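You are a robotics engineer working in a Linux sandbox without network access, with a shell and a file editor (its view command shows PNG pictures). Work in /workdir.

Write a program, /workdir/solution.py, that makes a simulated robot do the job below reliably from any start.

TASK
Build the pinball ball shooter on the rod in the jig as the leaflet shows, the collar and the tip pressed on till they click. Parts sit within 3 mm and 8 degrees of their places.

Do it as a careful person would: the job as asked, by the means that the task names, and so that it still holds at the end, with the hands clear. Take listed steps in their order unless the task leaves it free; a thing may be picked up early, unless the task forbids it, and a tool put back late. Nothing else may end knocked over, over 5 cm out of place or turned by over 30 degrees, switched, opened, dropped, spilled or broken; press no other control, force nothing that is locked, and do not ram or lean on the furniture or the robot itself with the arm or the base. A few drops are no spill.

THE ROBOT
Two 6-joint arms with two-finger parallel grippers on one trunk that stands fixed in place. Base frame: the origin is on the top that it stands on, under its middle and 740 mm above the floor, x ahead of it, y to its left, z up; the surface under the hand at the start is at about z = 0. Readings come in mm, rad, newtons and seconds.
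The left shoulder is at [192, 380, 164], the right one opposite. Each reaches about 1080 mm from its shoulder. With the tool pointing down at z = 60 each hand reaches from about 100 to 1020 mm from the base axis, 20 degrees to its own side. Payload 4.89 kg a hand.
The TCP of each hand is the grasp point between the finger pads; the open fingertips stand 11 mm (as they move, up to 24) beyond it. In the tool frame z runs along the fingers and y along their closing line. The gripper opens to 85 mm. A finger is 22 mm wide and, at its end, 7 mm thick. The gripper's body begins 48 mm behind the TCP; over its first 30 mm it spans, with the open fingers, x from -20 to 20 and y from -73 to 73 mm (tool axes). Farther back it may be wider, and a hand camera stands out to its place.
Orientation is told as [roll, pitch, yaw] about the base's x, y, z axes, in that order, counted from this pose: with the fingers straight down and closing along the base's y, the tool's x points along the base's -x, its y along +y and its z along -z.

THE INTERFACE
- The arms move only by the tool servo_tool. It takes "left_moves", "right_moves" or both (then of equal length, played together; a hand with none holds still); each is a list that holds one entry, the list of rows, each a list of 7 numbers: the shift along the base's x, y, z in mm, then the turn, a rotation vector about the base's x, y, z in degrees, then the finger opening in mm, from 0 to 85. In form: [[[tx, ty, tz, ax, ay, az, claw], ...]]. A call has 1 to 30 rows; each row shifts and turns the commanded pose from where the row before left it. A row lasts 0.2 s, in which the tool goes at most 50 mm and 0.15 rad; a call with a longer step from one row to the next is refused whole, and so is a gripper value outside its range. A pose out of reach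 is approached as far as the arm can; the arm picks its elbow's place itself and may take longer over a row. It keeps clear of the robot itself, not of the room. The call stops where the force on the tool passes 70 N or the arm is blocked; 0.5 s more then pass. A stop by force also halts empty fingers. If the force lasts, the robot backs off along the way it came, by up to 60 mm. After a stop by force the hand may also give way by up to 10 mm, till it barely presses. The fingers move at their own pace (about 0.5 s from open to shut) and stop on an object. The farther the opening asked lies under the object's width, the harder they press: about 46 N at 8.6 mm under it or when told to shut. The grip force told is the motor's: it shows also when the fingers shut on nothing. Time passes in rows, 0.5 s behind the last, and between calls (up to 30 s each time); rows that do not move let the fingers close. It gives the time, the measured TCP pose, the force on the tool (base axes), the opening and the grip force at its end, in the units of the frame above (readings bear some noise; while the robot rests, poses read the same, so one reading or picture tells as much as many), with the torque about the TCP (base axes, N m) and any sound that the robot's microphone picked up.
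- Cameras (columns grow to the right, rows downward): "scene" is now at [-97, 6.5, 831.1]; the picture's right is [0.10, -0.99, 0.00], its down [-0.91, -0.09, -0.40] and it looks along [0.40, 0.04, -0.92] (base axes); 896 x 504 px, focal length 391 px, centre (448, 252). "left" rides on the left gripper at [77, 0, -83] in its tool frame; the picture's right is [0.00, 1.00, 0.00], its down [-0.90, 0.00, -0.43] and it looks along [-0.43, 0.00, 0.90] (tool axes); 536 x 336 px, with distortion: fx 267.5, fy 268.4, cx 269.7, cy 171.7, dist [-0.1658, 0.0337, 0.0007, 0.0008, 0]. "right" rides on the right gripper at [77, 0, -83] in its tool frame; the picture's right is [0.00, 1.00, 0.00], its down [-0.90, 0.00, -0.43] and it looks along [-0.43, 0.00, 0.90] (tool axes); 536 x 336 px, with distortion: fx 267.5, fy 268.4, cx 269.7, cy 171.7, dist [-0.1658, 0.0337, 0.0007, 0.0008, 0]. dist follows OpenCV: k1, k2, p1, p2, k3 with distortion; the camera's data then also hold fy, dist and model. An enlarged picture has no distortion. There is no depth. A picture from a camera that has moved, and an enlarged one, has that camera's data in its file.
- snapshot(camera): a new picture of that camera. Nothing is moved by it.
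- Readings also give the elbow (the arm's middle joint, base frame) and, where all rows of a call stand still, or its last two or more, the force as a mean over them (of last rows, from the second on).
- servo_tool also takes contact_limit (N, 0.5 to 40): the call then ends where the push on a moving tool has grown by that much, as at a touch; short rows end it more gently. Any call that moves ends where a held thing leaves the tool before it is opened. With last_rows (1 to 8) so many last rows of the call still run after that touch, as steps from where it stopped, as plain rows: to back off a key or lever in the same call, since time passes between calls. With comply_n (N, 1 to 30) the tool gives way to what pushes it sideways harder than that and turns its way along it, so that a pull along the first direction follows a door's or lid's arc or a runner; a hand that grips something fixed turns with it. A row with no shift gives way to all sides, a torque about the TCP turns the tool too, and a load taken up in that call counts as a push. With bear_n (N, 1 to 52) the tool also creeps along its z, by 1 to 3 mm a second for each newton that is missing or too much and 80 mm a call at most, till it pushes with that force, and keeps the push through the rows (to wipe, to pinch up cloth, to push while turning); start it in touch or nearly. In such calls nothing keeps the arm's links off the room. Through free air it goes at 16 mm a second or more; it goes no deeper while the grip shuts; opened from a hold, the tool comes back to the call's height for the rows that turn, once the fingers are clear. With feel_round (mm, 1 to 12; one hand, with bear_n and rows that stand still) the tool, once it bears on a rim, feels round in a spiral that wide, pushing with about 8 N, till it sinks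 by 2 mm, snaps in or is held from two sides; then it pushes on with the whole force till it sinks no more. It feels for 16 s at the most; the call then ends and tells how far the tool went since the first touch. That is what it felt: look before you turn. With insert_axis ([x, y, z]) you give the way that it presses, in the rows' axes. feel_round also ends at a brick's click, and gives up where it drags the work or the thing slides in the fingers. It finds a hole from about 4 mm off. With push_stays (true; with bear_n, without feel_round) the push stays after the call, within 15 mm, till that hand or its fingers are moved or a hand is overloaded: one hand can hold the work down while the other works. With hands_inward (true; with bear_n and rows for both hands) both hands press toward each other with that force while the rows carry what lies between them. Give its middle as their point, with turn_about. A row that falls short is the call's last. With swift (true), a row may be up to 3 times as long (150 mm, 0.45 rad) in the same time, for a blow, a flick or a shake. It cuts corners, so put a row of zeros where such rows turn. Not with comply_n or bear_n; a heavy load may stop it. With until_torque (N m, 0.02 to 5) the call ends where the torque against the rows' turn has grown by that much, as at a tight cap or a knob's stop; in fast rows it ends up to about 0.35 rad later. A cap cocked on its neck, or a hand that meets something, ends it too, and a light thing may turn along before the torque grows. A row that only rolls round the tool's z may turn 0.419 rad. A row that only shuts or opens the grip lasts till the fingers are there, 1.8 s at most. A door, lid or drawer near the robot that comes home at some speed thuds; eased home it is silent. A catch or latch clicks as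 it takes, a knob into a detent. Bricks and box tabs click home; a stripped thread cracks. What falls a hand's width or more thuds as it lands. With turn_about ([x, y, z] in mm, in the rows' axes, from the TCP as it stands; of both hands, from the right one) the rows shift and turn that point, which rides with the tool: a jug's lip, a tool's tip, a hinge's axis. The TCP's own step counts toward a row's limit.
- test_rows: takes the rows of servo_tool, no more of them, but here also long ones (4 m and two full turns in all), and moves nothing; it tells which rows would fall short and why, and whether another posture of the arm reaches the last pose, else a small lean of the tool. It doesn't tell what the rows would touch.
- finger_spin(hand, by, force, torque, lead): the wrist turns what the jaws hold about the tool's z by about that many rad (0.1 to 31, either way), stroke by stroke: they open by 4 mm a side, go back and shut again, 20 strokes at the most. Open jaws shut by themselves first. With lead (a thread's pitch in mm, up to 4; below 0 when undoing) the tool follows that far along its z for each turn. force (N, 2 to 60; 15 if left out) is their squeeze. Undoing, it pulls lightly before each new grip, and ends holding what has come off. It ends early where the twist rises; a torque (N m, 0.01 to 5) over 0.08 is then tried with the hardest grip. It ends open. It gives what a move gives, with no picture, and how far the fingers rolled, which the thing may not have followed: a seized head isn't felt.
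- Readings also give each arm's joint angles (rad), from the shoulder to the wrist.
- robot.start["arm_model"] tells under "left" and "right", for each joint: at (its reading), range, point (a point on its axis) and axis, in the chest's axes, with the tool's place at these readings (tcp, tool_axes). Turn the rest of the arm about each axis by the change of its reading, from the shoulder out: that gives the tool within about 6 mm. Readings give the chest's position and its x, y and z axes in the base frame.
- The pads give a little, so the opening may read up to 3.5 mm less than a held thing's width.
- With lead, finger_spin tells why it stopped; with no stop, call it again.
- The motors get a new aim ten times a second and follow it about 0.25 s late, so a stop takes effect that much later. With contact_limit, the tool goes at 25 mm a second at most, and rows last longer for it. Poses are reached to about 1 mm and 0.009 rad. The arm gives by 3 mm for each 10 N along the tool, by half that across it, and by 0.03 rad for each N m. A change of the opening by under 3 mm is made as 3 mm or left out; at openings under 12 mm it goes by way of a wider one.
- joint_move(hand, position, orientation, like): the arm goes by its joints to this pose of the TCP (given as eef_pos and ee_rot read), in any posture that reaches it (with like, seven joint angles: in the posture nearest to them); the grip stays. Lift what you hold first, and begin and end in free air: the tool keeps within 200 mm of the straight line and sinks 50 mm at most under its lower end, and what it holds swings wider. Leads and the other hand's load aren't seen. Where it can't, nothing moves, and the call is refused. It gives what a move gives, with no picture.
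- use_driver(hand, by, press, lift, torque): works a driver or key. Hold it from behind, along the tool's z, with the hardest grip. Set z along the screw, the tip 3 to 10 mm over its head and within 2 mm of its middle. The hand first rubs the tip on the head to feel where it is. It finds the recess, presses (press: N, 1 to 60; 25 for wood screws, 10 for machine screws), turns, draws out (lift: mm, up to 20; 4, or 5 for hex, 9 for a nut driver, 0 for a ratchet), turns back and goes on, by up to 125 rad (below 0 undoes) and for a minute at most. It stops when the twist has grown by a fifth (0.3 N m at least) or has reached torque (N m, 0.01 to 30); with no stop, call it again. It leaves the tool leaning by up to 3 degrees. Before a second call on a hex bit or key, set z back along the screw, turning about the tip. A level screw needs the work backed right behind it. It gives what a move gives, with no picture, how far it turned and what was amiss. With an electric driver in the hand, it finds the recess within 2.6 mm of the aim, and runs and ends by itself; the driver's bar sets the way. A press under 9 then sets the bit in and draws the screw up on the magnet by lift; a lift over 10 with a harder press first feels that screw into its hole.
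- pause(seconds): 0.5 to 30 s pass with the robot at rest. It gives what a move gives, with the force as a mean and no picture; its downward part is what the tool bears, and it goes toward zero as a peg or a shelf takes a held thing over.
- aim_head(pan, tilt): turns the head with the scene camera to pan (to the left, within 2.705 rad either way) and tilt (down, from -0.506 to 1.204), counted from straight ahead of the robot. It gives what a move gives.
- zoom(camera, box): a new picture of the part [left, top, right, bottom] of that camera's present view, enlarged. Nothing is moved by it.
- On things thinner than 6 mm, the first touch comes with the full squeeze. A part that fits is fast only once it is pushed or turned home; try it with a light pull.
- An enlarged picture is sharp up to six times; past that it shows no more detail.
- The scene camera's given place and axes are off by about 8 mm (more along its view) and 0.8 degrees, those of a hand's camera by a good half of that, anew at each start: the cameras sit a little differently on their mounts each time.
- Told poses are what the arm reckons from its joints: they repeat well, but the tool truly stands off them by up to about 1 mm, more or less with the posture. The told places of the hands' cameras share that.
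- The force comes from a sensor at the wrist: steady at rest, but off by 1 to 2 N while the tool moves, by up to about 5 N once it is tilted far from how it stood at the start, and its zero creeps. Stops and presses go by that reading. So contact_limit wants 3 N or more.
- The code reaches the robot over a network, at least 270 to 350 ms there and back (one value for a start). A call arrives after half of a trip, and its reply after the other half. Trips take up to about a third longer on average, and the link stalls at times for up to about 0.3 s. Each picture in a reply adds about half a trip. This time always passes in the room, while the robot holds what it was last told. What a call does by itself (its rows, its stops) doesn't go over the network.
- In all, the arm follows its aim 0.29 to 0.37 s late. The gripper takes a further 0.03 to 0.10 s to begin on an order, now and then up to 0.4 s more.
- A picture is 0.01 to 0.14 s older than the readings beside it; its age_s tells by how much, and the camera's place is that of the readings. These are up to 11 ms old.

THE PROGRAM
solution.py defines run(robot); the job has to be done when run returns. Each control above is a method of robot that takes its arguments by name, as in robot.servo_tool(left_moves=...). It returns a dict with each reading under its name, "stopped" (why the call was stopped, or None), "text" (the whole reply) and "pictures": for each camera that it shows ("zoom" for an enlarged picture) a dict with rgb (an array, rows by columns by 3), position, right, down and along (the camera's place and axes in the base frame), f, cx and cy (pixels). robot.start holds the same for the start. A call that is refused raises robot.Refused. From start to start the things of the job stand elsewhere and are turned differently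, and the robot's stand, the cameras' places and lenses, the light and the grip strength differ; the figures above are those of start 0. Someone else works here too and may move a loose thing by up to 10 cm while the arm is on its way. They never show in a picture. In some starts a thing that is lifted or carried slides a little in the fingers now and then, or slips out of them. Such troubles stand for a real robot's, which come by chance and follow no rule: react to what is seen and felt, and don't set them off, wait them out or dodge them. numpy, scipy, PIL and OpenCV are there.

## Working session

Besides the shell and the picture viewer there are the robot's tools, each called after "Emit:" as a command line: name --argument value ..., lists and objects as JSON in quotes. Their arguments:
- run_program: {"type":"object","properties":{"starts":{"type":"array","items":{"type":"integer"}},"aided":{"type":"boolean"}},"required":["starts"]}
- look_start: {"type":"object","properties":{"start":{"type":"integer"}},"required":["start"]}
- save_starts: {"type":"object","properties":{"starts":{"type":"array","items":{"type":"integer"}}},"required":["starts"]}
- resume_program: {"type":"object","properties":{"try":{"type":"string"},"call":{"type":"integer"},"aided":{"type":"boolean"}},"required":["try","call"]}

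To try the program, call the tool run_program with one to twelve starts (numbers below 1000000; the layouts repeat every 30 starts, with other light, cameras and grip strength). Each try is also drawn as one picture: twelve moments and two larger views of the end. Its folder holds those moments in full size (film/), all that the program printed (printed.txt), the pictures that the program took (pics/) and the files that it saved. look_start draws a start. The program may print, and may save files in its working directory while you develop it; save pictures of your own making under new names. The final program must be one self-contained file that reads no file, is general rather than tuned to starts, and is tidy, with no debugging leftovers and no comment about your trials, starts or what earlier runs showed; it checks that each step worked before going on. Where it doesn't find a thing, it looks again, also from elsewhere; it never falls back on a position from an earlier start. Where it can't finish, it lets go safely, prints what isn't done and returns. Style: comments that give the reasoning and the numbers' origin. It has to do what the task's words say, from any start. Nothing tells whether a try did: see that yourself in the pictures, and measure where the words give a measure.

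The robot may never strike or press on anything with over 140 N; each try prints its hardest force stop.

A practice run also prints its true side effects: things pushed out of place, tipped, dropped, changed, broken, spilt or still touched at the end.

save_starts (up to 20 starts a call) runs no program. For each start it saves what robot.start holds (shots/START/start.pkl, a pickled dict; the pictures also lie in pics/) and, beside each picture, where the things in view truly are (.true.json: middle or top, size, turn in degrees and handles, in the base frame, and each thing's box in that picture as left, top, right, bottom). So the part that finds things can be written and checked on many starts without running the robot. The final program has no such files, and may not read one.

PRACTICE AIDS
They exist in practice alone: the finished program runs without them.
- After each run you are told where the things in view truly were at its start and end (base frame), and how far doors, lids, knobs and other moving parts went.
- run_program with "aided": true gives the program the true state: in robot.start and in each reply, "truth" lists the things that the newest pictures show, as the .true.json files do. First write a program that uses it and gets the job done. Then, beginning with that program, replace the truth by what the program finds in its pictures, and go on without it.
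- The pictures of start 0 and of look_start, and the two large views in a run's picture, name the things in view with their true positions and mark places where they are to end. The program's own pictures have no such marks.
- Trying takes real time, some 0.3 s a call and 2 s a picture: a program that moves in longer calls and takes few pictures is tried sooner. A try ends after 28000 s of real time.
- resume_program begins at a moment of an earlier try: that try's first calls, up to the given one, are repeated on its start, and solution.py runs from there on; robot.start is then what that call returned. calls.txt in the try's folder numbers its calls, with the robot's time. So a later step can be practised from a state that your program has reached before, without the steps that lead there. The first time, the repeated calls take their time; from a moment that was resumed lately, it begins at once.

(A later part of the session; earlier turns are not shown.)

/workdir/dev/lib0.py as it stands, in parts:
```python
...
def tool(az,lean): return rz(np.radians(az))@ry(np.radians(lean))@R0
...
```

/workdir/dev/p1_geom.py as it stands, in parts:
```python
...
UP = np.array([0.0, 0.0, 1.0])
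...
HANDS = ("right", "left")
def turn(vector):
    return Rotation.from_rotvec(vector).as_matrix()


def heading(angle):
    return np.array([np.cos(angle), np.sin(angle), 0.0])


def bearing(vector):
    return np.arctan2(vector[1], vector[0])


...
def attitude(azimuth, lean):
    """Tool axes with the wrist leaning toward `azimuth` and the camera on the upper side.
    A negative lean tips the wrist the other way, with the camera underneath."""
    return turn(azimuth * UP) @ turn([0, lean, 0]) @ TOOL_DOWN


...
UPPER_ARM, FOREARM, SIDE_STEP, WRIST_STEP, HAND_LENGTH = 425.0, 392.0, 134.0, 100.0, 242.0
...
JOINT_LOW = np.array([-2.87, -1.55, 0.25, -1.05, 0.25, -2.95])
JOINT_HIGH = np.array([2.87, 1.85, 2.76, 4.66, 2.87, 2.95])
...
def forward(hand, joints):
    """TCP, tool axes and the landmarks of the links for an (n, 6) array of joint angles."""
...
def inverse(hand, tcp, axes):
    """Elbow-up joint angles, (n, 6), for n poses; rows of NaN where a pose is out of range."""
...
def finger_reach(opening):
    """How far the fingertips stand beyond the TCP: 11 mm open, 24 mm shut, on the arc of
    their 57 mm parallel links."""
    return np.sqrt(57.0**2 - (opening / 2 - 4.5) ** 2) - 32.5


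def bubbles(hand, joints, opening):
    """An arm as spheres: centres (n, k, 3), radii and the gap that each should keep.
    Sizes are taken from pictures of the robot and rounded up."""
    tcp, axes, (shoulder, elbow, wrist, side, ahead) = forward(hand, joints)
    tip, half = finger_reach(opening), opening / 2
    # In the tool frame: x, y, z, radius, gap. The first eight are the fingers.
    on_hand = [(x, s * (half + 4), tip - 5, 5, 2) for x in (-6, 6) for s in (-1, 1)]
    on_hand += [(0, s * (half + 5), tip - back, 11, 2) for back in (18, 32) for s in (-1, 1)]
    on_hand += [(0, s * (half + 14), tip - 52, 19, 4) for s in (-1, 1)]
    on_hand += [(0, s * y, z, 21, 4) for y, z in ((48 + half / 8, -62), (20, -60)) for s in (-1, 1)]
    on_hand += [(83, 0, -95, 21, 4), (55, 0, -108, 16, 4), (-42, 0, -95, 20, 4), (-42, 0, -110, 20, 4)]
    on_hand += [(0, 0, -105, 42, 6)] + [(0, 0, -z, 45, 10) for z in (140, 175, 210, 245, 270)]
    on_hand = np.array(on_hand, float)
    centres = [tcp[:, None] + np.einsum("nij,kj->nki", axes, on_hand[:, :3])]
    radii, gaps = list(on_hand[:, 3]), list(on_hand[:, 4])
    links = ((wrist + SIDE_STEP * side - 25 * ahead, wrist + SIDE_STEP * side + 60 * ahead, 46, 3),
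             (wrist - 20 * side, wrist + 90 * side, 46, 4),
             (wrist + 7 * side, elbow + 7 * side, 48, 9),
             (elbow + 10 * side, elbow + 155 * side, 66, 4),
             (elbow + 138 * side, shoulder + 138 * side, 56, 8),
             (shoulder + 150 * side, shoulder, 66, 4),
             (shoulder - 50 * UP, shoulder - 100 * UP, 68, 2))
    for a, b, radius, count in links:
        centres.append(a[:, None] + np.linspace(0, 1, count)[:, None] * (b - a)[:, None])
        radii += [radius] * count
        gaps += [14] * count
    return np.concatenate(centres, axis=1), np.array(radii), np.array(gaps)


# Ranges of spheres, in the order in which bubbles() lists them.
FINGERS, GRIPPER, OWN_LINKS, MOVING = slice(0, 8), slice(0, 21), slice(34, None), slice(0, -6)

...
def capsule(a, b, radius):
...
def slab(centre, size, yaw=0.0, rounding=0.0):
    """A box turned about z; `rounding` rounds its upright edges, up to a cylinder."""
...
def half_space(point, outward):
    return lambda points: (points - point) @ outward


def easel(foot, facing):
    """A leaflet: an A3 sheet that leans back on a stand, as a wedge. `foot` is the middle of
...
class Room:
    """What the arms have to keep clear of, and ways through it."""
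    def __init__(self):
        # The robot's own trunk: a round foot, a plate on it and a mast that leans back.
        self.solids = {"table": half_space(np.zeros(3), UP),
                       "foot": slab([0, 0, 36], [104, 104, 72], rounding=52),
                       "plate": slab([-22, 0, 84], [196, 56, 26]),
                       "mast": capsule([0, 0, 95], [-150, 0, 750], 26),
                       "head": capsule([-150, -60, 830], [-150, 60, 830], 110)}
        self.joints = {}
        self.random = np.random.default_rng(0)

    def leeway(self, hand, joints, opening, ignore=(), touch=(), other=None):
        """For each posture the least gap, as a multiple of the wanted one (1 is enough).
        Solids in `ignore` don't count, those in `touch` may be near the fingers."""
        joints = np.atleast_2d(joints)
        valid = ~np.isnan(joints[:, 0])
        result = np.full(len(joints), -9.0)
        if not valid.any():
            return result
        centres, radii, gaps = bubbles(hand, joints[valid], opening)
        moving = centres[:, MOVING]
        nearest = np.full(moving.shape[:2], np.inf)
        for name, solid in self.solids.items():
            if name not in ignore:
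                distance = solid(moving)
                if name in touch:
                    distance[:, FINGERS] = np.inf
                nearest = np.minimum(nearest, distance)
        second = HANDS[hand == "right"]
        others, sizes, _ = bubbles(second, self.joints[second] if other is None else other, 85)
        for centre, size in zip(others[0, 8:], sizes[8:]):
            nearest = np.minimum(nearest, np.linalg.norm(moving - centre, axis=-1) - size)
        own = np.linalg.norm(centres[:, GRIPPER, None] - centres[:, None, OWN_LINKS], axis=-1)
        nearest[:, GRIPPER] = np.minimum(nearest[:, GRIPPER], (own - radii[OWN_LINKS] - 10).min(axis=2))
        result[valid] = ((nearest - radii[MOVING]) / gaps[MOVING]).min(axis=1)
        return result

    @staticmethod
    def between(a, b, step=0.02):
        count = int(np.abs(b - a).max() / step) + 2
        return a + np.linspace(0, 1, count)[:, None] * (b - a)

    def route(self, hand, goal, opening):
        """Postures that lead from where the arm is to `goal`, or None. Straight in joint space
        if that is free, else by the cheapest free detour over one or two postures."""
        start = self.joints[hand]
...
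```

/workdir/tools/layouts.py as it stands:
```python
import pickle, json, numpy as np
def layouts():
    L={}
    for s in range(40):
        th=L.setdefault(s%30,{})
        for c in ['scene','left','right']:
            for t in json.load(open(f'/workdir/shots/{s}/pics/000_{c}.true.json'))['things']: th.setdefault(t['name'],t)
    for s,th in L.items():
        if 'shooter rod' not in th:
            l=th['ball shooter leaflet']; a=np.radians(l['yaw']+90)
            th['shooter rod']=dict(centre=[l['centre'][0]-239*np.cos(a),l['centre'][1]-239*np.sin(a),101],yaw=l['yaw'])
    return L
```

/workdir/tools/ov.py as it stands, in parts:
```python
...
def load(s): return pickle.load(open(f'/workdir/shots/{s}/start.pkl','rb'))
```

View /workdir/view/a.png

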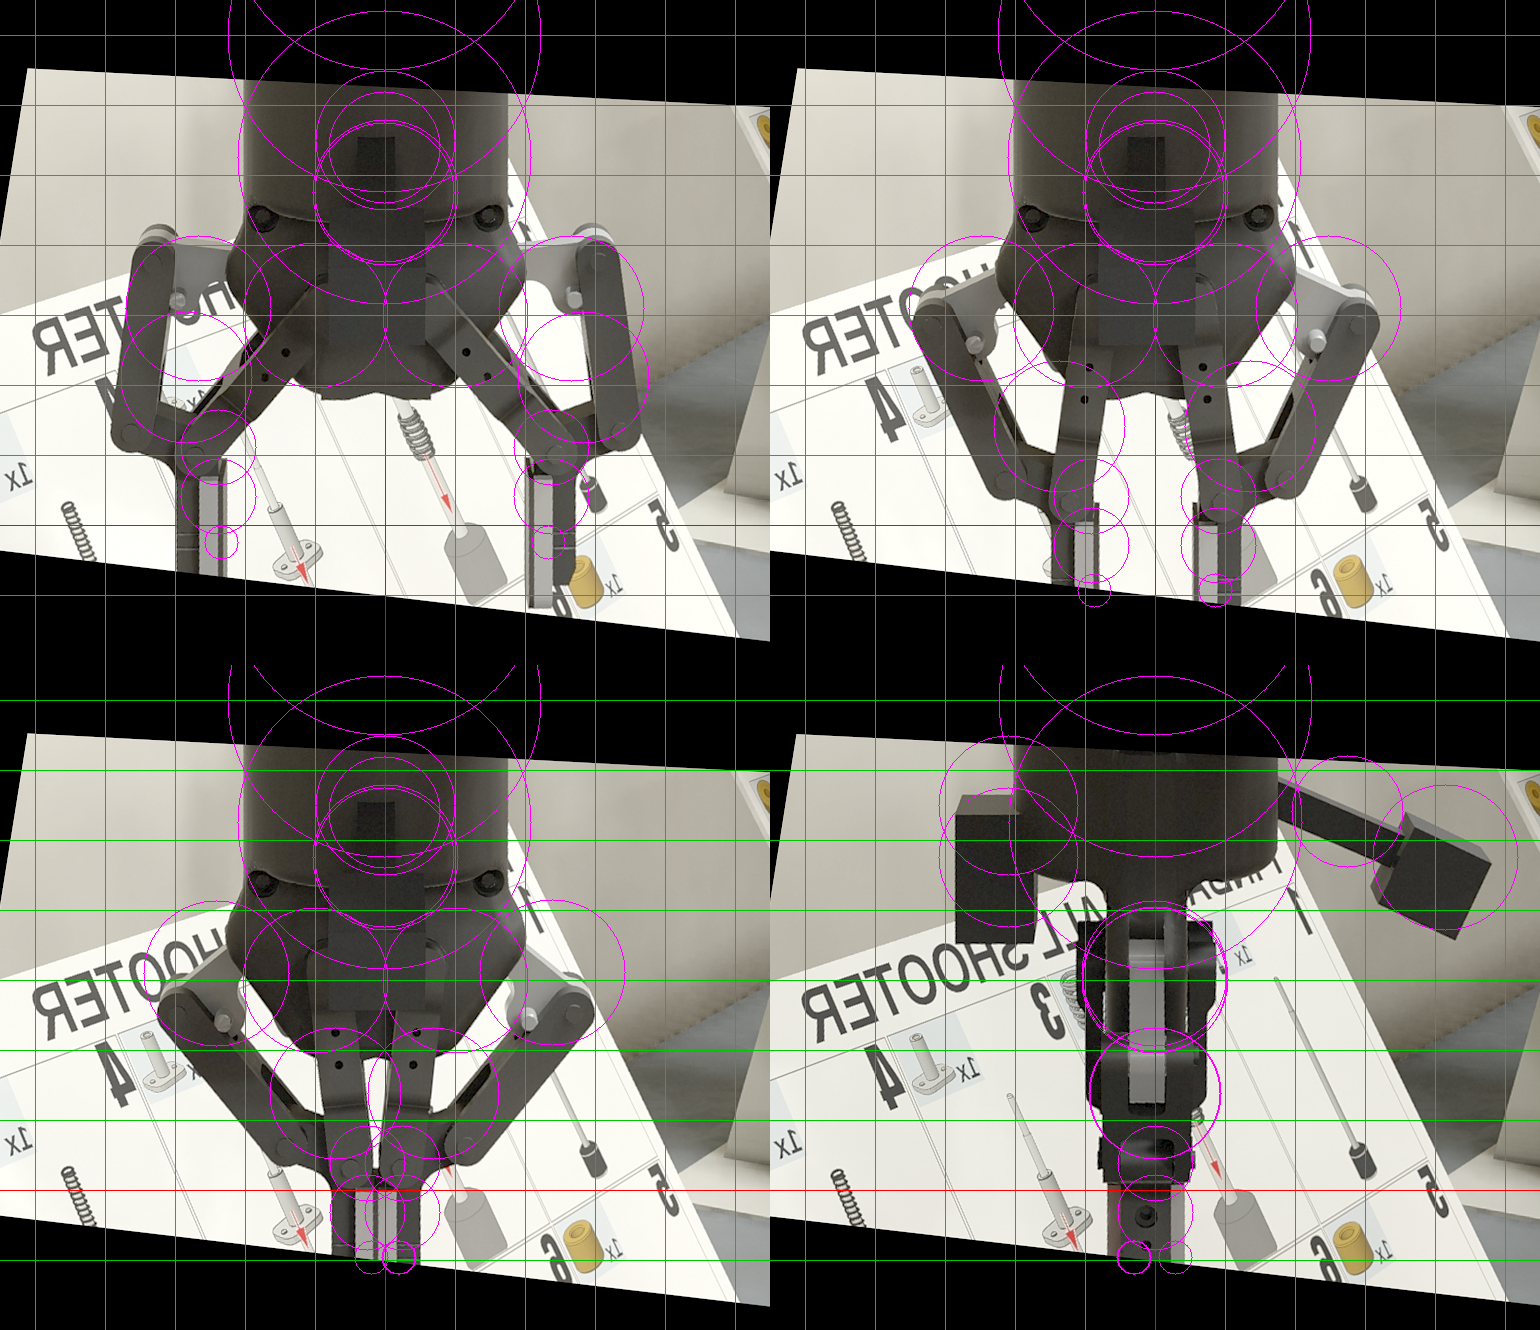

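```bash
cd /workdir; df -h . | tail -1; python3 - <<'E'
s=open('dev/p1_geom.py').read()
a=s.index('def bubbles'); b=s.index('# ----',s.index('FINGERS, GRIPPER'))
s=s[:a]+'''def hand_bubbles(opening):
    """The hand as spheres in the tool frame, a row each: x, y, z, radius and the gap to keep.
    The sizes are read from pictures of the gripper and rounded up."""
    tip, half = finger_reach(opening), opening / 2
    both = (-1, 1)
    pads = [(7 * i, j * (half + 3.6), tip - 4, 4, 2) for i in both for j in both]
    fingers = [(4 * i, j * (half + 6.5), tip - back, 7.5, 2) for i in both for j in both for back in (13, 25, 37)]
    knuckle, heel = np.array([half + 27.5, tip - 49]), np.array([55 + 0.1 * opening, -65 - 0.3 * opening])
    outer = [(7 * i, j * y, z, 9, 3) for i in both for j in both for y, z in np.linspace(knuckle, heel, 4)]
    inner = [(0, j * y, z, 19, 3) for j in both for y, z in np.linspace([half + 8, tip - 56], [22, -86], 3)]
    palm = [(0, 0, -64, 18, 3), (0, 0, -118, 43, 5)]
    fittings = [(84, 0, -98, 21, 6), (55, 0, -114, 14, 6), (-43, 0, -95, 19, 3), (-43, 0, -110, 19, 3)]
    wrist = [(0, 0, -z, 45, 10) for z in (145, 178, 211, 244, 270)]
    return np.array(pads + fingers + outer + inner + palm + fittings + wrist)


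def bubbles(hand, joints, opening):
    """A whole arm as spheres: centres (n, k, 3), radii and gaps, from the fingertips inward."""
    tcp, axes, (shoulder, elbow, wrist, side, ahead) = forward(hand, joints)
    on_hand = hand_bubbles(opening)
    centres = [tcp[:, None] + on_hand[:, :3] @ axes.transpose(0, 2, 1)]
    radii, gaps = list(on_hand[:, 3]), list(on_hand[:, 4])
    links = ((wrist + SIDE_STEP * side - 25 * ahead, wrist + SIDE_STEP * side + 60 * ahead, 46, 3),
             (wrist - 20 * side, wrist + 90 * side, 46, 4),
             (wrist + 7 * side, elbow + 7 * side, 48, 9),
             (elbow + 10 * side, elbow + 155 * side, 66, 4),
             (elbow + 138 * side, shoulder + 138 * side, 56, 8),
             (shoulder + 150 * side, shoulder, 66, 4),
             (shoulder - 50 * UP, shoulder - 100 * UP, 68, 2))
    for a, b, radius, count in links:
        centres.append(a[:, None] + np.linspace(0, 1, count)[:, None] * (b - a)[:, None])
        radii += [radius] * count
        gaps += [14] * count
    return np.concatenate(centres, axis=1), np.array(radii), np.array(gaps)


# Ranges of spheres, in the order in which bubbles() lists them.
FINGERS, JAWS, BODY, GRIPPER = slice(0, 16), slice(0, 38), slice(38, 49), slice(0, 46)
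HAND_AND_WRIST, LONG_LINKS, MOVING = slice(0, 56), slice(59, None), slice(0, -3)


def spacing(points, centres):
    """Distances from points (..., n, 3) to centres (..., m, 3), as (..., n, m)."""
    square = (np.sum(points**2, -1)[..., None] + np.sum(centres**2, -1)[..., None, :]
              - 2 * points @ np.swapaxes(centres, -1, -2))
    return np.sqrt(np.maximum(square, 0))


'''+s[b:]
a=s.index('    def leeway'); b=s.index('    @staticmethod')
s=s[:a]+'''    def idle_arm(self, hand, parked):
        """Spheres of the arm that isn't `hand`, where it is or where it would be parked."""
        second = HANDS[hand == "right"]
        centres, radii, _ = bubbles(second, (self.parks if parked else self.joints)[second], 85)
        return centres[0], radii

    def leeway(self, hand, joints, opening, ignore=(), touch=(), parked=False):
        """For each posture the least gap, as a multiple of the wanted one (1 is enough).
        Solids in `ignore` don't count, those in `touch` may be as near the fingers as they like."""
        joints = np.atleast_2d(joints)
        valid = ~np.isnan(joints[:, 0])
        result = np.full(len(joints), -9.0)
        if not valid.any():
            return result
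        centres, radii, gaps = bubbles(hand, joints[valid], opening)
        moving = centres[:, MOVING]
        others, sizes = self.idle_arm(hand, parked)
        nearest = (spacing(moving, others) - sizes).min(axis=2)
        own = spacing(centres[:, GRIPPER], centres[:, LONG_LINKS]) - radii[LONG_LINKS] - 10
        nearest[:, GRIPPER] = np.minimum(nearest[:, GRIPPER], own.min(axis=2))
        for name, solid in self.solids.items():
            if name not in ignore:
                # The arms' bases stand in the unsurveyed ground, so only hands are kept out of it.
                which = HAND_AND_WRIST if name.startswith("unseen") else slice(None)
                distance = solid(moving[:, which])
                if name in touch:
                    distance[:, FINGERS] = np.inf
                nearest[:, which] = np.minimum(nearest[:, which], distance)
        result[valid] = ((nearest - radii[MOVING]) / gaps[MOVING]).min(axis=1)
        return result

'''+s[b:]
s=s.replace("        self.joints = {}\n","        self.joints, self.parks = {}, {}\n")
open('dev/p1_geom.py','w').write(s)
E
cat > dev/p2_plan.py <<'E'


# --------------------------------------------------------------------------------------
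# The parts. Sizes are measured in enlarged pictures; the seats follow from stacking the
# parts, in the leaflet's order, on the knob that stands out of the jig.
# --------------------------------------------------------------------------------------
ROD_TOP, KNOB_TOP, JIG_SIZE = 196.0, 32.0, np.array([70.0, 110.0, 28.0])
BLOCK_SIZE = np.array([150.0, 60.0, 10.0])      # the board on whose peg the long spring waits
FLANGE = np.array([56.0, 44.0, 5.0])


@dataclass(frozen=True)
class Part:
    name: str
    radius: float           # where it is gripped
    length: float
    seat: float             # height of its lower face in the finished shooter
    grip_height: float      # of the fingers' lowest corner over that face
    play: float             # how far off the rod's axis it still slips on
    clicks: bool = False


SHORT_SPRING = Part("short spring", 9.0, 19.0, 32.0, 3.0, 2.4)
HOUSING = Part("housing", 9.25, 45.0, 51.0, 22.0, 3.0)
LONG_SPRING = Part("long spring", 7.0, 67.0, 96.0, 30.0, 2.2)
COLLAR = Part("collar", 9.0, 10.0, 164.0, 1.7, 1.7, clicks=True)
TIP = Part("tip", 8.0, 22.0, 181.0, 3.0, 1.7, clicks=True)
PARTS = (SHORT_SPRING, HOUSING, LONG_SPRING, COLLAR, TIP)


@dataclass
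class Pose:
    """A frame. A part's origin is the middle of its lower face, its z its own axis and its x,
    for the housing, the flange's length."""
    at: np.ndarray
    axes: np.ndarray

    def __matmul__(self, other):
        return Pose(self.at + self.axes @ other.at, self.axes @ other.axes)

    def inverted(self):
        return Pose(-self.axes.T @ self.at, self.axes.T)

    def place(self, points):
        return self.at + np.asarray(points, float) @ self.axes.T

    def shifted(self, by):
        return Pose(self.at + by, self.axes)

    @property
    def upright(self):
        return self.axes[2, 2] > 0.9


def standing(at, yaw=0.0):
    return Pose(np.array(at, float), turn(yaw * UP))


def lying(part, middle, yaw):
    """A part on its side, with its upper end toward `yaw`."""
    return Pose(middle - part.length / 2 * heading(yaw), turn(yaw * UP) @ turn([0, np.pi / 2, 0]))


def middle_of(part, pose):
    return pose.place(part.length / 2 * UP)


def solid_of(part, pose):
    if not pose.upright:
        inset = 0.6 * part.radius
        return capsule(pose.place(inset * UP), pose.place((part.length - inset) * UP), part.radius + 1)
    body = slab(middle_of(part, pose), [2 * part.radius] * 2 + [part.length], rounding=part.radius)
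    if part is not HOUSING:
        return body
    flange = slab(pose.place(FLANGE[2] / 2 * UP), FLANGE + [0, 0, 4], bearing(pose.axes[:, 0]), rounding=8)
    return lambda points: np.minimum(body(points), flange(points))


# --------------------------------------------------------------------------------------
# Choosing a grip. With the tool leaning by 40 degrees the hand camera looks straight down
# the held part's bore, and the rod passes the palm, so that a part can be led down to its
# seat. Other leans are taken as the room demands. A part that lies on its side is gripped
# from above and turned upright by tipping the whole hand.
# --------------------------------------------------------------------------------------
CAMERA_AT = np.array([77.0, 0.0, -83.0])
CAMERA_AXES = Rotation.from_matrix(np.array([[0, 1, 0], [-0.903, 0, -0.43], [-0.43, 0, 0.903]]).T).as_matrix()
PAD_HALF_WIDTH = 11.0
AZIMUTHS = np.radians(np.arange(0, 360, 7.5))
SIDE_ROOM = (8.0, 5.0, 3.0)     # per finger while it comes down beside a part; less in a tight spot


@dataclass
class Grip:
    hand: str
    tool: Pose          # the tool's pose as the fingers shut
    width: float        # of the part between the pads
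    opening: float      # on the way down
    cost: float
    goal: Pose = None   # the part's pose where it is to be let go, for a move across the table


def grip_poses(part, pose, to_rod):
    """Tool poses that would hold the part: a list of (pose, width, cost)."""
    found = []
    if pose.upright:
        tip = finger_reach(2 * part.radius)
        for degrees in (40, 32, 48, 24, 12, 0) if to_rod else (30, 15, 0, -15, -30, 45):
            lean = np.radians(degrees)
            # The part's axis runs through the pad's lowest corner, or its end when upright.
            x = -(PAD_HALF_WIDTH - 1) * np.clip(degrees / 40, -1, 1)
            height = part.grip_height + (PAD_HALF_WIDTH - abs(x)) * abs(np.sin(lean))
            for azimuth in AZIMUTHS:
                axes = attitude(azimuth, lean)
                found.append((Pose(pose.place(height * UP) - axes @ [x, 0, tip], axes), 2 * part.radius,
                              abs(degrees - (40 if to_rod else 30)) / 30))
        return found
    middle, way = middle_of(part, pose), bearing(pose.axes[:, 2])
    # (azimuth, width, cost): across the body with the camera at the upper end, as the rod needs
    # it; for a mere move also the other way round, or by the two end faces.
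    holds = [(way + np.pi, 2 * part.radius, 0.0)]
    if not to_rod:
        holds += [(way, 2 * part.radius, 0.0)]
        holds += [(way + side * np.pi / 2, part.length, 0.5) for side in (-1, 1) if part is TIP]
    for azimuth, width, extra in holds:
        for degrees in range(-36, 13 if to_rod else 49, 12):
            lean = np.radians(degrees)
            axes = attitude(azimuth, lean)
            # The lowest corner passes 1.7 mm over the table, and the stretch of the pad that is
            # level with the part's axis is centred on the part.
            corner = np.array([-PAD_HALF_WIDTH * np.copysign(1, lean), 0, finger_reach(width)])
            depth = part.radius - 1.7
            toward_wrist = depth * abs(np.tan(lean))
            away = min(depth / max(abs(np.tan(lean)), 1e-6), (2 * PAD_HALF_WIDTH - depth * abs(np.sin(lean))) / np.cos(lean))
            shift = np.copysign(1, lean) * (away - toward_wrist) / 2 * heading(azimuth)
            found.append((Pose(middle - depth * UP + shift - axes @ corner, axes), width,
                          extra + abs(degrees - (-24 if to_rod else 0)) / 60))
    return found


def hover_height(part, pose):
    """How far over its gripping pose the hand waits: the fingertips clear the part by 25 mm."""
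    return 25 + (part.length - part.grip_height if pose.upright else 2 * part.radius)


def lowest_on_rod(part, held):
    """The lowest height to which the hand can lead the part (`held` is its pose in the tool
    frame) before the rod's top comes too near the palm or the camera."""
    spheres = hand_bubbles(2 * part.radius)[BODY]
    x, y, z = held.inverted().place(spheres[:, :3]).T
    room = (spheres[:, 3] + spheres[:, 4] + 4) ** 2 - x**2 - y**2
    return max([part.seat, *(ROD_TOP - z + np.sqrt(np.abs(room)))[room > 0]])


class Planner:
    def __init__(self, room, jig):
        self.room, self.jig = room, jig     # the jig's x points at the leaflet, its y along its length

    def column(self, hand, tools, rises, opening, ignore=(), touch=()):
        """Leeway (at most 3) of each tool pose when it is raised by each of `rises`."""
        at, axes = np.array([t.at for t in tools]), np.array([t.axes for t in tools])
        least = np.full(len(tools), 3.0)
        for rise in rises:
            alive = least >= 1
            if alive.any():
                joints = inverse(hand, at[alive] + rise * UP, axes[alive])
                least[alive] = np.minimum(least[alive], self.room.leeway(hand, joints, opening, ignore, touch, True))
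        return least

    def travel_cost(self, hand, tools, start=None):
        joints = inverse(hand, np.array([t.at for t in tools]), np.array([t.axes for t in tools]))
        start = self.room.joints[hand] if start is None else start
        return 0.08 * np.nan_to_num(np.linalg.norm(joints - start, axis=1), nan=99)

    def on_table(self, hand, part, pose, tools, opening):
        """Leeway of the fingers' way down beside a part that rests at `pose`."""
        support = ("table", "block") if middle_of(part, pose)[2] > (
            part.length / 2 if pose.upright else part.radius) + 5 else ("table",)
        rises = np.linspace(0, hover_height(part, pose) + 15, 5)
        return self.column(hand, tools, rises, opening, (part.name,), support)

    def grips(self, part, pose, to_rod, hands):
        """The grips that the room allows, the best first."""
        result = []
        candidates = grip_poses(part, pose, to_rod)
        for hand in hands:
            for width in {c[1] for c in candidates}:
                rest = [c for c in candidates if c[1] == width]
                for tightness, side_room in enumerate(SIDE_ROOM):
                    if not rest:
                        break
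                    tools = [c[0] for c in rest]
                    leeway = self.on_table(hand, part, pose, tools, width + 2 * side_room)
                    costs = self.travel_cost(hand, tools) + 0.4 * (3 - leeway) + 0.5 * tightness
                    result += [Grip(hand, c[0], width, width + 2 * side_room, c[2] + cost)
                               for c, gap, cost in zip(rest, leeway, costs) if gap >= 1]
                    rest = [c for c, gap in zip(rest, leeway) if -4 < gap < 1]
        return sorted(result, key=lambda grip: grip.cost)

    def onto_rod(self, hand, part, held, start=None):
        """The part's best pose at the rod's top for this hold, and its cost; or None."""
        along_jig = bearing(self.jig.axes[:, 1])
        spins = [along_jig, along_jig + np.pi] if part is HOUSING else AZIMUTHS
        poses = [standing(self.jig.place(ROD_TOP * UP), spin) for spin in spins]
        tools = [pose @ held.inverted() for pose in poses]
        rises = np.linspace(45, lowest_on_rod(part, held) - ROD_TOP, 5)
        leeway = self.column(hand, tools, rises, 2 * part.radius + 16, ("rod", "stack", part.name))
        costs = self.travel_cost(hand, tools, start) + 0.4 * (3 - leeway) + 99 * (leeway < 1)
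        best = np.argmin(costs)
        return (poses[best], costs[best]) if leeway[best] >= 1 else None

    def straight_to_rod(self, part, pose, hands, most_fall):
        best, tried = None, Counter()
        for grip in self.grips(part, pose, True, hands):
            held = grip.tool.inverted() @ pose
            fall = lowest_on_rod(part, held) - part.seat
            kind = (grip.hand, round(held.axes[2, 2], 2))
            if best and grip.cost > best.cost:
                break
            # Round parts in the same hold have the same ways onto the rod, so two tries tell.
            if fall > most_fall or tried[kind] >= (12 if part is HOUSING else 2):
                continue
            tried[kind] += 1
            way = self.onto_rod(grip.hand, part, held, inverse(grip.hand, grip.tool.at, grip.tool.axes)[0])
            if way and (best is None or grip.cost + way[1] < best.cost):
                grip.cost += way[1]
                best = grip
        return best

    def by_way_of_table(self, part, pose, hands, most_fall):
        """A grip with which the part is first moved to an open spot, from where it can go on."""
        grips = self.grips(part, pose, False, hands)[:40]
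        middle = middle_of(part, pose)
        height = part.length / 2 if pose.upright else part.radius
        spots = self.jig.place([(x, y, height) for x in range(-160, 101, 40) for y in range(-320, 321, 40)])
        free = np.min([solid(spots * [1, 1, 0] + z * UP) for name, solid in self.room.solids.items()
                       for z in (10, 90) if name not in ("table", part.name)], axis=0)
        spots, free = spots[free > 55], free[free > 55]
        order = np.argsort(np.linalg.norm(spots - middle, axis=1) - 3 * np.minimum(free, 110))
        spins = np.radians([0, 45, -45, 90, -90, 135, -135, 180])
        for spot in spots[order[:30]] if grips else ():
            for spin in spins:
                axes = turn(spin * UP) @ pose.axes
                goal = Pose(spot - axes @ (part.length / 2 * UP), axes)
                for hand in hands:
                    own = [grip for grip in grips if grip.hand == hand]
                    if not own:
                        continue
                    leeway = self.on_table(hand, part, goal, [goal @ pose.inverted() @ g.tool for g in own], 40)
                    usable = [grip for grip, gap in zip(own, leeway) if gap >= 1.5]
                    onward = usable and self.straight_to_rod(part, goal, hands, most_fall)
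                    if onward and onward.cost < 1.6:
                        usable[0].goal = goal
                        return usable[0]
        return None

    def plan(self, part, pose, hands):
        """A spring may slide the last 60 mm by itself, which is less than a hand's width. Only
        if no move across the table helps is a longer slide accepted."""
        return (self.straight_to_rod(part, pose, hands, 60) or self.by_way_of_table(part, pose, hands, 60)
                or self.straight_to_rod(part, pose, hands, ROD_TOP))

    def choose_parks(self):
        """For each arm a folded posture that keeps its shoulder and hand far from the work."""
        work = self.jig.place([(x, y, 200) for x in (-120, 100) for y in (-250, 0, 250)])
        for hand in HANDS:
            pans = np.linspace(JOINT_LOW[0] + 0.1, JOINT_HIGH[0] - 0.1, 29)
            options = np.array([[pan, *FOLDED] for pan in pans])
            centres, radii, _ = bubbles(hand, options, 85)
            distance = (spacing(centres, work) - radii[:, None]).min(axis=1)
            merit = np.minimum(distance, 300).mean(axis=1) - 6 * np.abs(pans - self.room.joints[hand][0])
            free = self.room.leeway(hand, options, 85) > 3
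            self.room.parks[hand] = self.room.joints[hand]
            for index in np.argsort(-merit):
                if free[index] and self.room.route(hand, options[index], 85):
                    self.room.parks[hand] = options[index]
                    break


FOLDED = (-0.15, 0.5, 0.35, np.pi / 2, 0.0)     # the joints after the first: upright, hand down


def furnish(room, jig):
    """What follows from the jig's place. The table is 800 mm deep, with the jig 480 mm from
    the wall; beyond the surveyed width there may be other work as tall as a leaflet."""
    facing = bearing(jig.axes[:, 0])
    room.solids["jig"] = slab(jig.place(JIG_SIZE[2] / 2 * UP), JIG_SIZE + [0, 0, 2], facing)
    room.solids["rod"] = capsule(jig.at, jig.place(ROD_TOP * UP), 6)
    room.solids["wall"] = half_space(jig.place([465, 0, 0]), -jig.axes[:, 0])
    for side in (-1, 1):
        room.solids[f"unseen {side}"] = slab(jig.place([0, side * 940, 0]), [1000, 1000, 70], facing)
        room.solids[f"unseen {side} far"] = slab(jig.place([0, side * 1070, 0]), [1000, 1000, 170], facing)
        room.solids[f"unseen {side} back"] = slab(jig.place([630, side * 980, 0]), [1000, 1000, 550], facing)
E
sed -i '1i from collections import Counter\nfrom dataclasses import dataclass\n' dev/p1_geom.py
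cat > tools/t_plan.py <<'E'
import sys,time; sys.path[:0]=['/workdir/tools']
exec(open('/workdir/dev/p1_geom.py').read()+open('/workdir/dev/p2_plan.py').read())
from layouts import *
np.set_printoptions(precision=2,suppress=True,linewidth=160)
NAMES=dict(zip(PARTS,['short barrel spring','shooter housing','long shooter spring','brass shooter collar','white shooter tip']))
def true_pose(part,t):
    c=np.array(t['centre'],float)
    return standing([*c[:2],t['foot_top_z'][0]],np.radians(t['yaw'])) if t['tilt']<45 else lying(part,c,np.radians(t['yaw']))
def world(s,th):
    room=Room(); r=th['shooter rod']; jig=standing([*r['centre'][:2],0],np.radians(r['yaw']+90)); furnish(room,jig)
    t=th['ball shooter leaflet']; a=np.radians(t['yaw']+90); room.solids['leaflet']=easel(np.array(t['centre'])*[1,1,0]-97*heading(a),a)
    if 'spring peg block' in th: t=th['spring peg block']; room.solids['block']=slab(np.array(t['centre'])*[1,1,.5],BLOCK_SIZE,np.radians(t['yaw']))
    poses={p:true_pose(p,th[n]) for p,n in NAMES.items() if n in th}
    for p in poses: room.solids[p.name]=solid_of(p,poses[p])
    d=pickle.load(open(f'/workdir/shots/{s}/start.pkl','rb'))
    room.joints={h:np.array([d[h+'_joint angles'][0],*FOLDED]) for h in HANDS}
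    return room,jig,poses
if __name__=='__main__':
  for s,th in layouts().items():
    if len(sys.argv)>1 and str(s) not in sys.argv[1:]: continue
    room,jig,poses=world(s,th); pl=Planner(room,jig); t0=time.time(); pl.choose_parks()
    o=f"{s:2d} parks {room.parks['right'][0]:.1f} {room.parks['left'][0]:.1f}"
    for p,pose in poses.items():
        g=pl.plan(p,pose,HANDS); o+=' | '+p.name[:3]+' '
        if g is None: o+='NONE'
        else:
            o+=f"{g.hand[0]} {np.degrees(np.arcsin(g.tool.axes[2,0]*-1))*-1:.0f} o{g.opening-g.width:.0f} c{g.cost:.1f}"+(f' MOVE w{g.width:.0f} {np.linalg.norm(g.goal.at-pose.at):.0f}' if g.goal else f' f{lowest_on_rod(p,g.tool.inverted()@pose)-p.seat:.0f}')
        del room.solids[p.name]
        if p is HOUSING: room.solids['stack']=solid_of(HOUSING,standing(jig.place(51*UP),bearing(jig.axes[:,1])))
    print(o,f'{time.time()-t0:.0f}s')
E
python3 tools/t_plan.py
```

```text
/dev/vda        252G  1.6G   80G   2% /
 0 parks 1.0 -2.6 | sho l 40 o16 c0.4 f37 | hou r 40 o16 c0.3 f0 | lon r 40 o16 c0.2 f0 | col l 40 o16 c0.3 f0 | tip r 0 o16 c0.7 MOVE w22 94 1s
 1 parks 1.4 -2.8 | sho l 40 o16 c0.3 f37 | hou l 40 o16 c0.4 f0 | lon l 40 o16 c0.3 f0 | col l 40 o16 c0.3 f0 | tip r -24 o16 c0.6 f0 1s
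 2 parks 1.4 -2.8 | hou r 40 o16 c0.2 f0 | lon l 40 o16 c0.3 f0 | col r 40 o16 c0.2 f0 | tip r 0 o16 c1.2 MOVE w22 35 1s
 3 parks 1.6 -2.4 | sho r 40 o16 c0.3 f37 | hou l 40 o16 c0.3 f0 | lon l 40 o16 c0.3 f0 | col r 40 o16 c0.3 f0 | tip NONE 1s
 4 parks 1.0 1.4 | sho r 40 o16 c0.2 f37 | hou l 40 o16 c0.3 f0 | lon l 40 o16 c0.3 f0 | col r 40 o16 c0.2 f0 | tip r -24 o16 c0.5 f0 1s
 5 parks 0.0 0.8 | sho r 40 o16 c0.3 f37 | hou r 40 o16 c0.2 f0 | lon r 40 o16 c0.3 f0 | col r 40 o16 c0.3 f0 | tip r -24 o16 c0.4 f0 1s
 6 parks 1.0 -2.6 | sho l 40 o16 c0.4 f37 | hou r 40 o16 c0.2 f0 | lon r 40 o16 c0.2 f0 | col r 40 o16 c0.3 f0 | tip l -24 o16 c0.7 f0 1s
 7 parks 1.0 1.4 | sho l 40 o16 c0.3 f37 | hou l 40 o16 c0.3 f0 | lon l 40 o16 c0.3 f0 | col r 32 o16 c0.9 f0 | tip r -12 o16 c0.6 f0 1s
 8 parks 1.2 1.6 | sho r 40 o16 c0.5 f37 | hou r 40 o16 c0.2 f0 | lon r 40 o16 c0.2 f0 | col l 40 o16 c0.3 f0 | tip l -24 o16 c0.5 f0 1s
 9 parks 1.6 -2.4 | sho r 40 o16 c0.2 f37 | hou r 40 o16 c0.3 f0 | lon r 40 o16 c0.2 f0 | col l 40 o16 c0.3 f0 | tip r -12 o16 c0.8 f0 1s
10 parks 1.0 1.4 | sho r 40 o16 c0.2 f37 | hou l 40 o16 c0.2 f0 | col l 40 o16 c0.3 f0 | tip r -24 o16 c0.4 f0 1s
11 parks 1.0 1.4 | sho r 40 o16 c0.2 f37 | hou l 40 o16 c0.2 f0 | col l 40 o16 c0.2 f0 | tip r -24 o16 c0.5 f0 1s
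12 parks 1.0 1.4 | sho l 32 o16 c0.7 f35 | hou r 40 o16 c0.3 f0 | lon l 40 o16 c0.3 f0 | col l 40 o16 c0.4 f0 | tip l 0 o16 c1.3 f0 1s
13 parks 1.0 1.4 | sho r 40 o16 c0.2 f37 | hou r 40 o16 c0.3 f0 | lon r 40 o16 c0.3 f0 | col r 40 o16 c0.2 f0 | tip l -12 o6 c2.4 f0 1s
14 parks 1.0 -2.6 | sho l 40 o16 c0.3 f37 | hou l 40 o16 c0.3 f0 | lon r 40 o16 c0.2 f0 | col r 40 o16 c0.2 f0 | tip r -12 o16 c1.0 MOVE w22 99 1s
15 parks 1.4 -2.8 | sho l 40 o16 c0.3 f37 | hou r 40 o16 c0.3 f0 | lon l 40 o16 c0.3 f0 | col r 40 o16 c0.2 f0 | tip l -12 o16 c0.8 f0 1s
16 parks 1.4 -2.8 | sho l 40 o16 c0.3 f37 | hou l 40 o16 c0.3 f0 | lon l 40 o16 c0.3 f0 | col r 40 o16 c0.2 f0 | tip r 12 o16 c0.5 MOVE w16 99 1s
17 parks 1.0 1.4 | sho l 40 o16 c0.2 f37 | hou l 40 o16 c0.3 f0 | col r 40 o16 c0.2 f0 | tip r -24 o16 c0.4 f0 1s
18 parks 1.0 1.4 | sho r 40 o16 c0.2 f37 | hou l 40 o16 c0.2 f0 | lon r 40 o16 c0.2 f0 | col l 40 o16 c0.7 f0 | tip r -24 o16 c0.4 f0 1s
19 parks 1.0 1.4 | sho l 40 o16 c0.2 f37 | hou l 40 o16 c0.2 f0 | lon l 40 o16 c0.3 f0 | col r 40 o16 c0.4 f0 | tip l -12 o16 c0.7 f0 1s
20 parks 1.0 1.4 | sho l 40 o16 c0.3 f37 | hou l 40 o16 c0.3 f0 | lon l 40 o16 c0.3 f0 | col l 40 o16 c0.2 f0 | tip l 12 o16 c1.1 f0 1s
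21 parks 1.0 1.2 | sho NONE | hou l 40 o16 c0.2 f0 | lon r 40 o16 c0.7 f0 | col r 40 o16 c0.2 f0 | tip r 12 o16 c1.6 f0 1s
22 parks 1.0 -2.6 | sho l 40 o16 c0.4 f37 | hou r 40 o16 c0.3 f0 | lon r 40 o16 c0.2 f0 | col l 40 o16 c0.3 f0 | tip r -24 o16 c0.5 f0 1s
23 parks 1.0 1.4 | sho r 40 o16 c0.2 f37 | hou l 40 o16 c0.2 f0 | col r 40 o16 c0.2 f0 | tip r -24 o16 c0.4 f0 1s
24 parks 1.4 1.4 | sho l 40 o16 c0.3 f37 | hou r 40 o16 c0.2 f0 | lon l 40 o16 c0.3 f0 | col l 40 o16 c0.4 f0 | tip l -36 o16 c0.7 f0 1s
25 parks 1.0 1.4 | sho l 40 o16 c0.3 f37 | hou l 40 o16 c0.2 f0 | lon r 40 o16 c0.2 f0 | col l 40 o16 c0.2 f0 | tip l 0 o16 c0.8 f0 2s
26 parks 1.0 1.4 | sho r 40 o16 c0.2 f37 | hou l 40 o16 c0.2 f0 | lon r 40 o16 c0.2 f0 | col l 40 o16 c0.3 f0 | tip r 12 o16 c0.9 MOVE w22 139 1s
27 parks 1.0 1.4 | sho l 40 o16 c0.3 f37 | hou l 40 o16 c0.3 f0 | lon r 40 o16 c0.2 f0 | col l 40 o16 c0.2 f0 | tip r 0 o16 c0.5 MOVE w16 52 1s
28 parks 1.4 1.4 | sho l 40 o16 c0.3 f37 | hou r 40 o16 c0.2 f0 | lon l 40 o16 c0.3 f0 | col r 40 o16 c0.2 f0 | tip l -36 o16 c0.7 f0 1s
29 parks 1.6 -2.4 | sho l 40 o16 c0.4 f37 | hou l 40 o16 c0.4 f0 | lon l 40 o16 c0.3 f0 | col r 40 o16 c0.2 f0 1s
```

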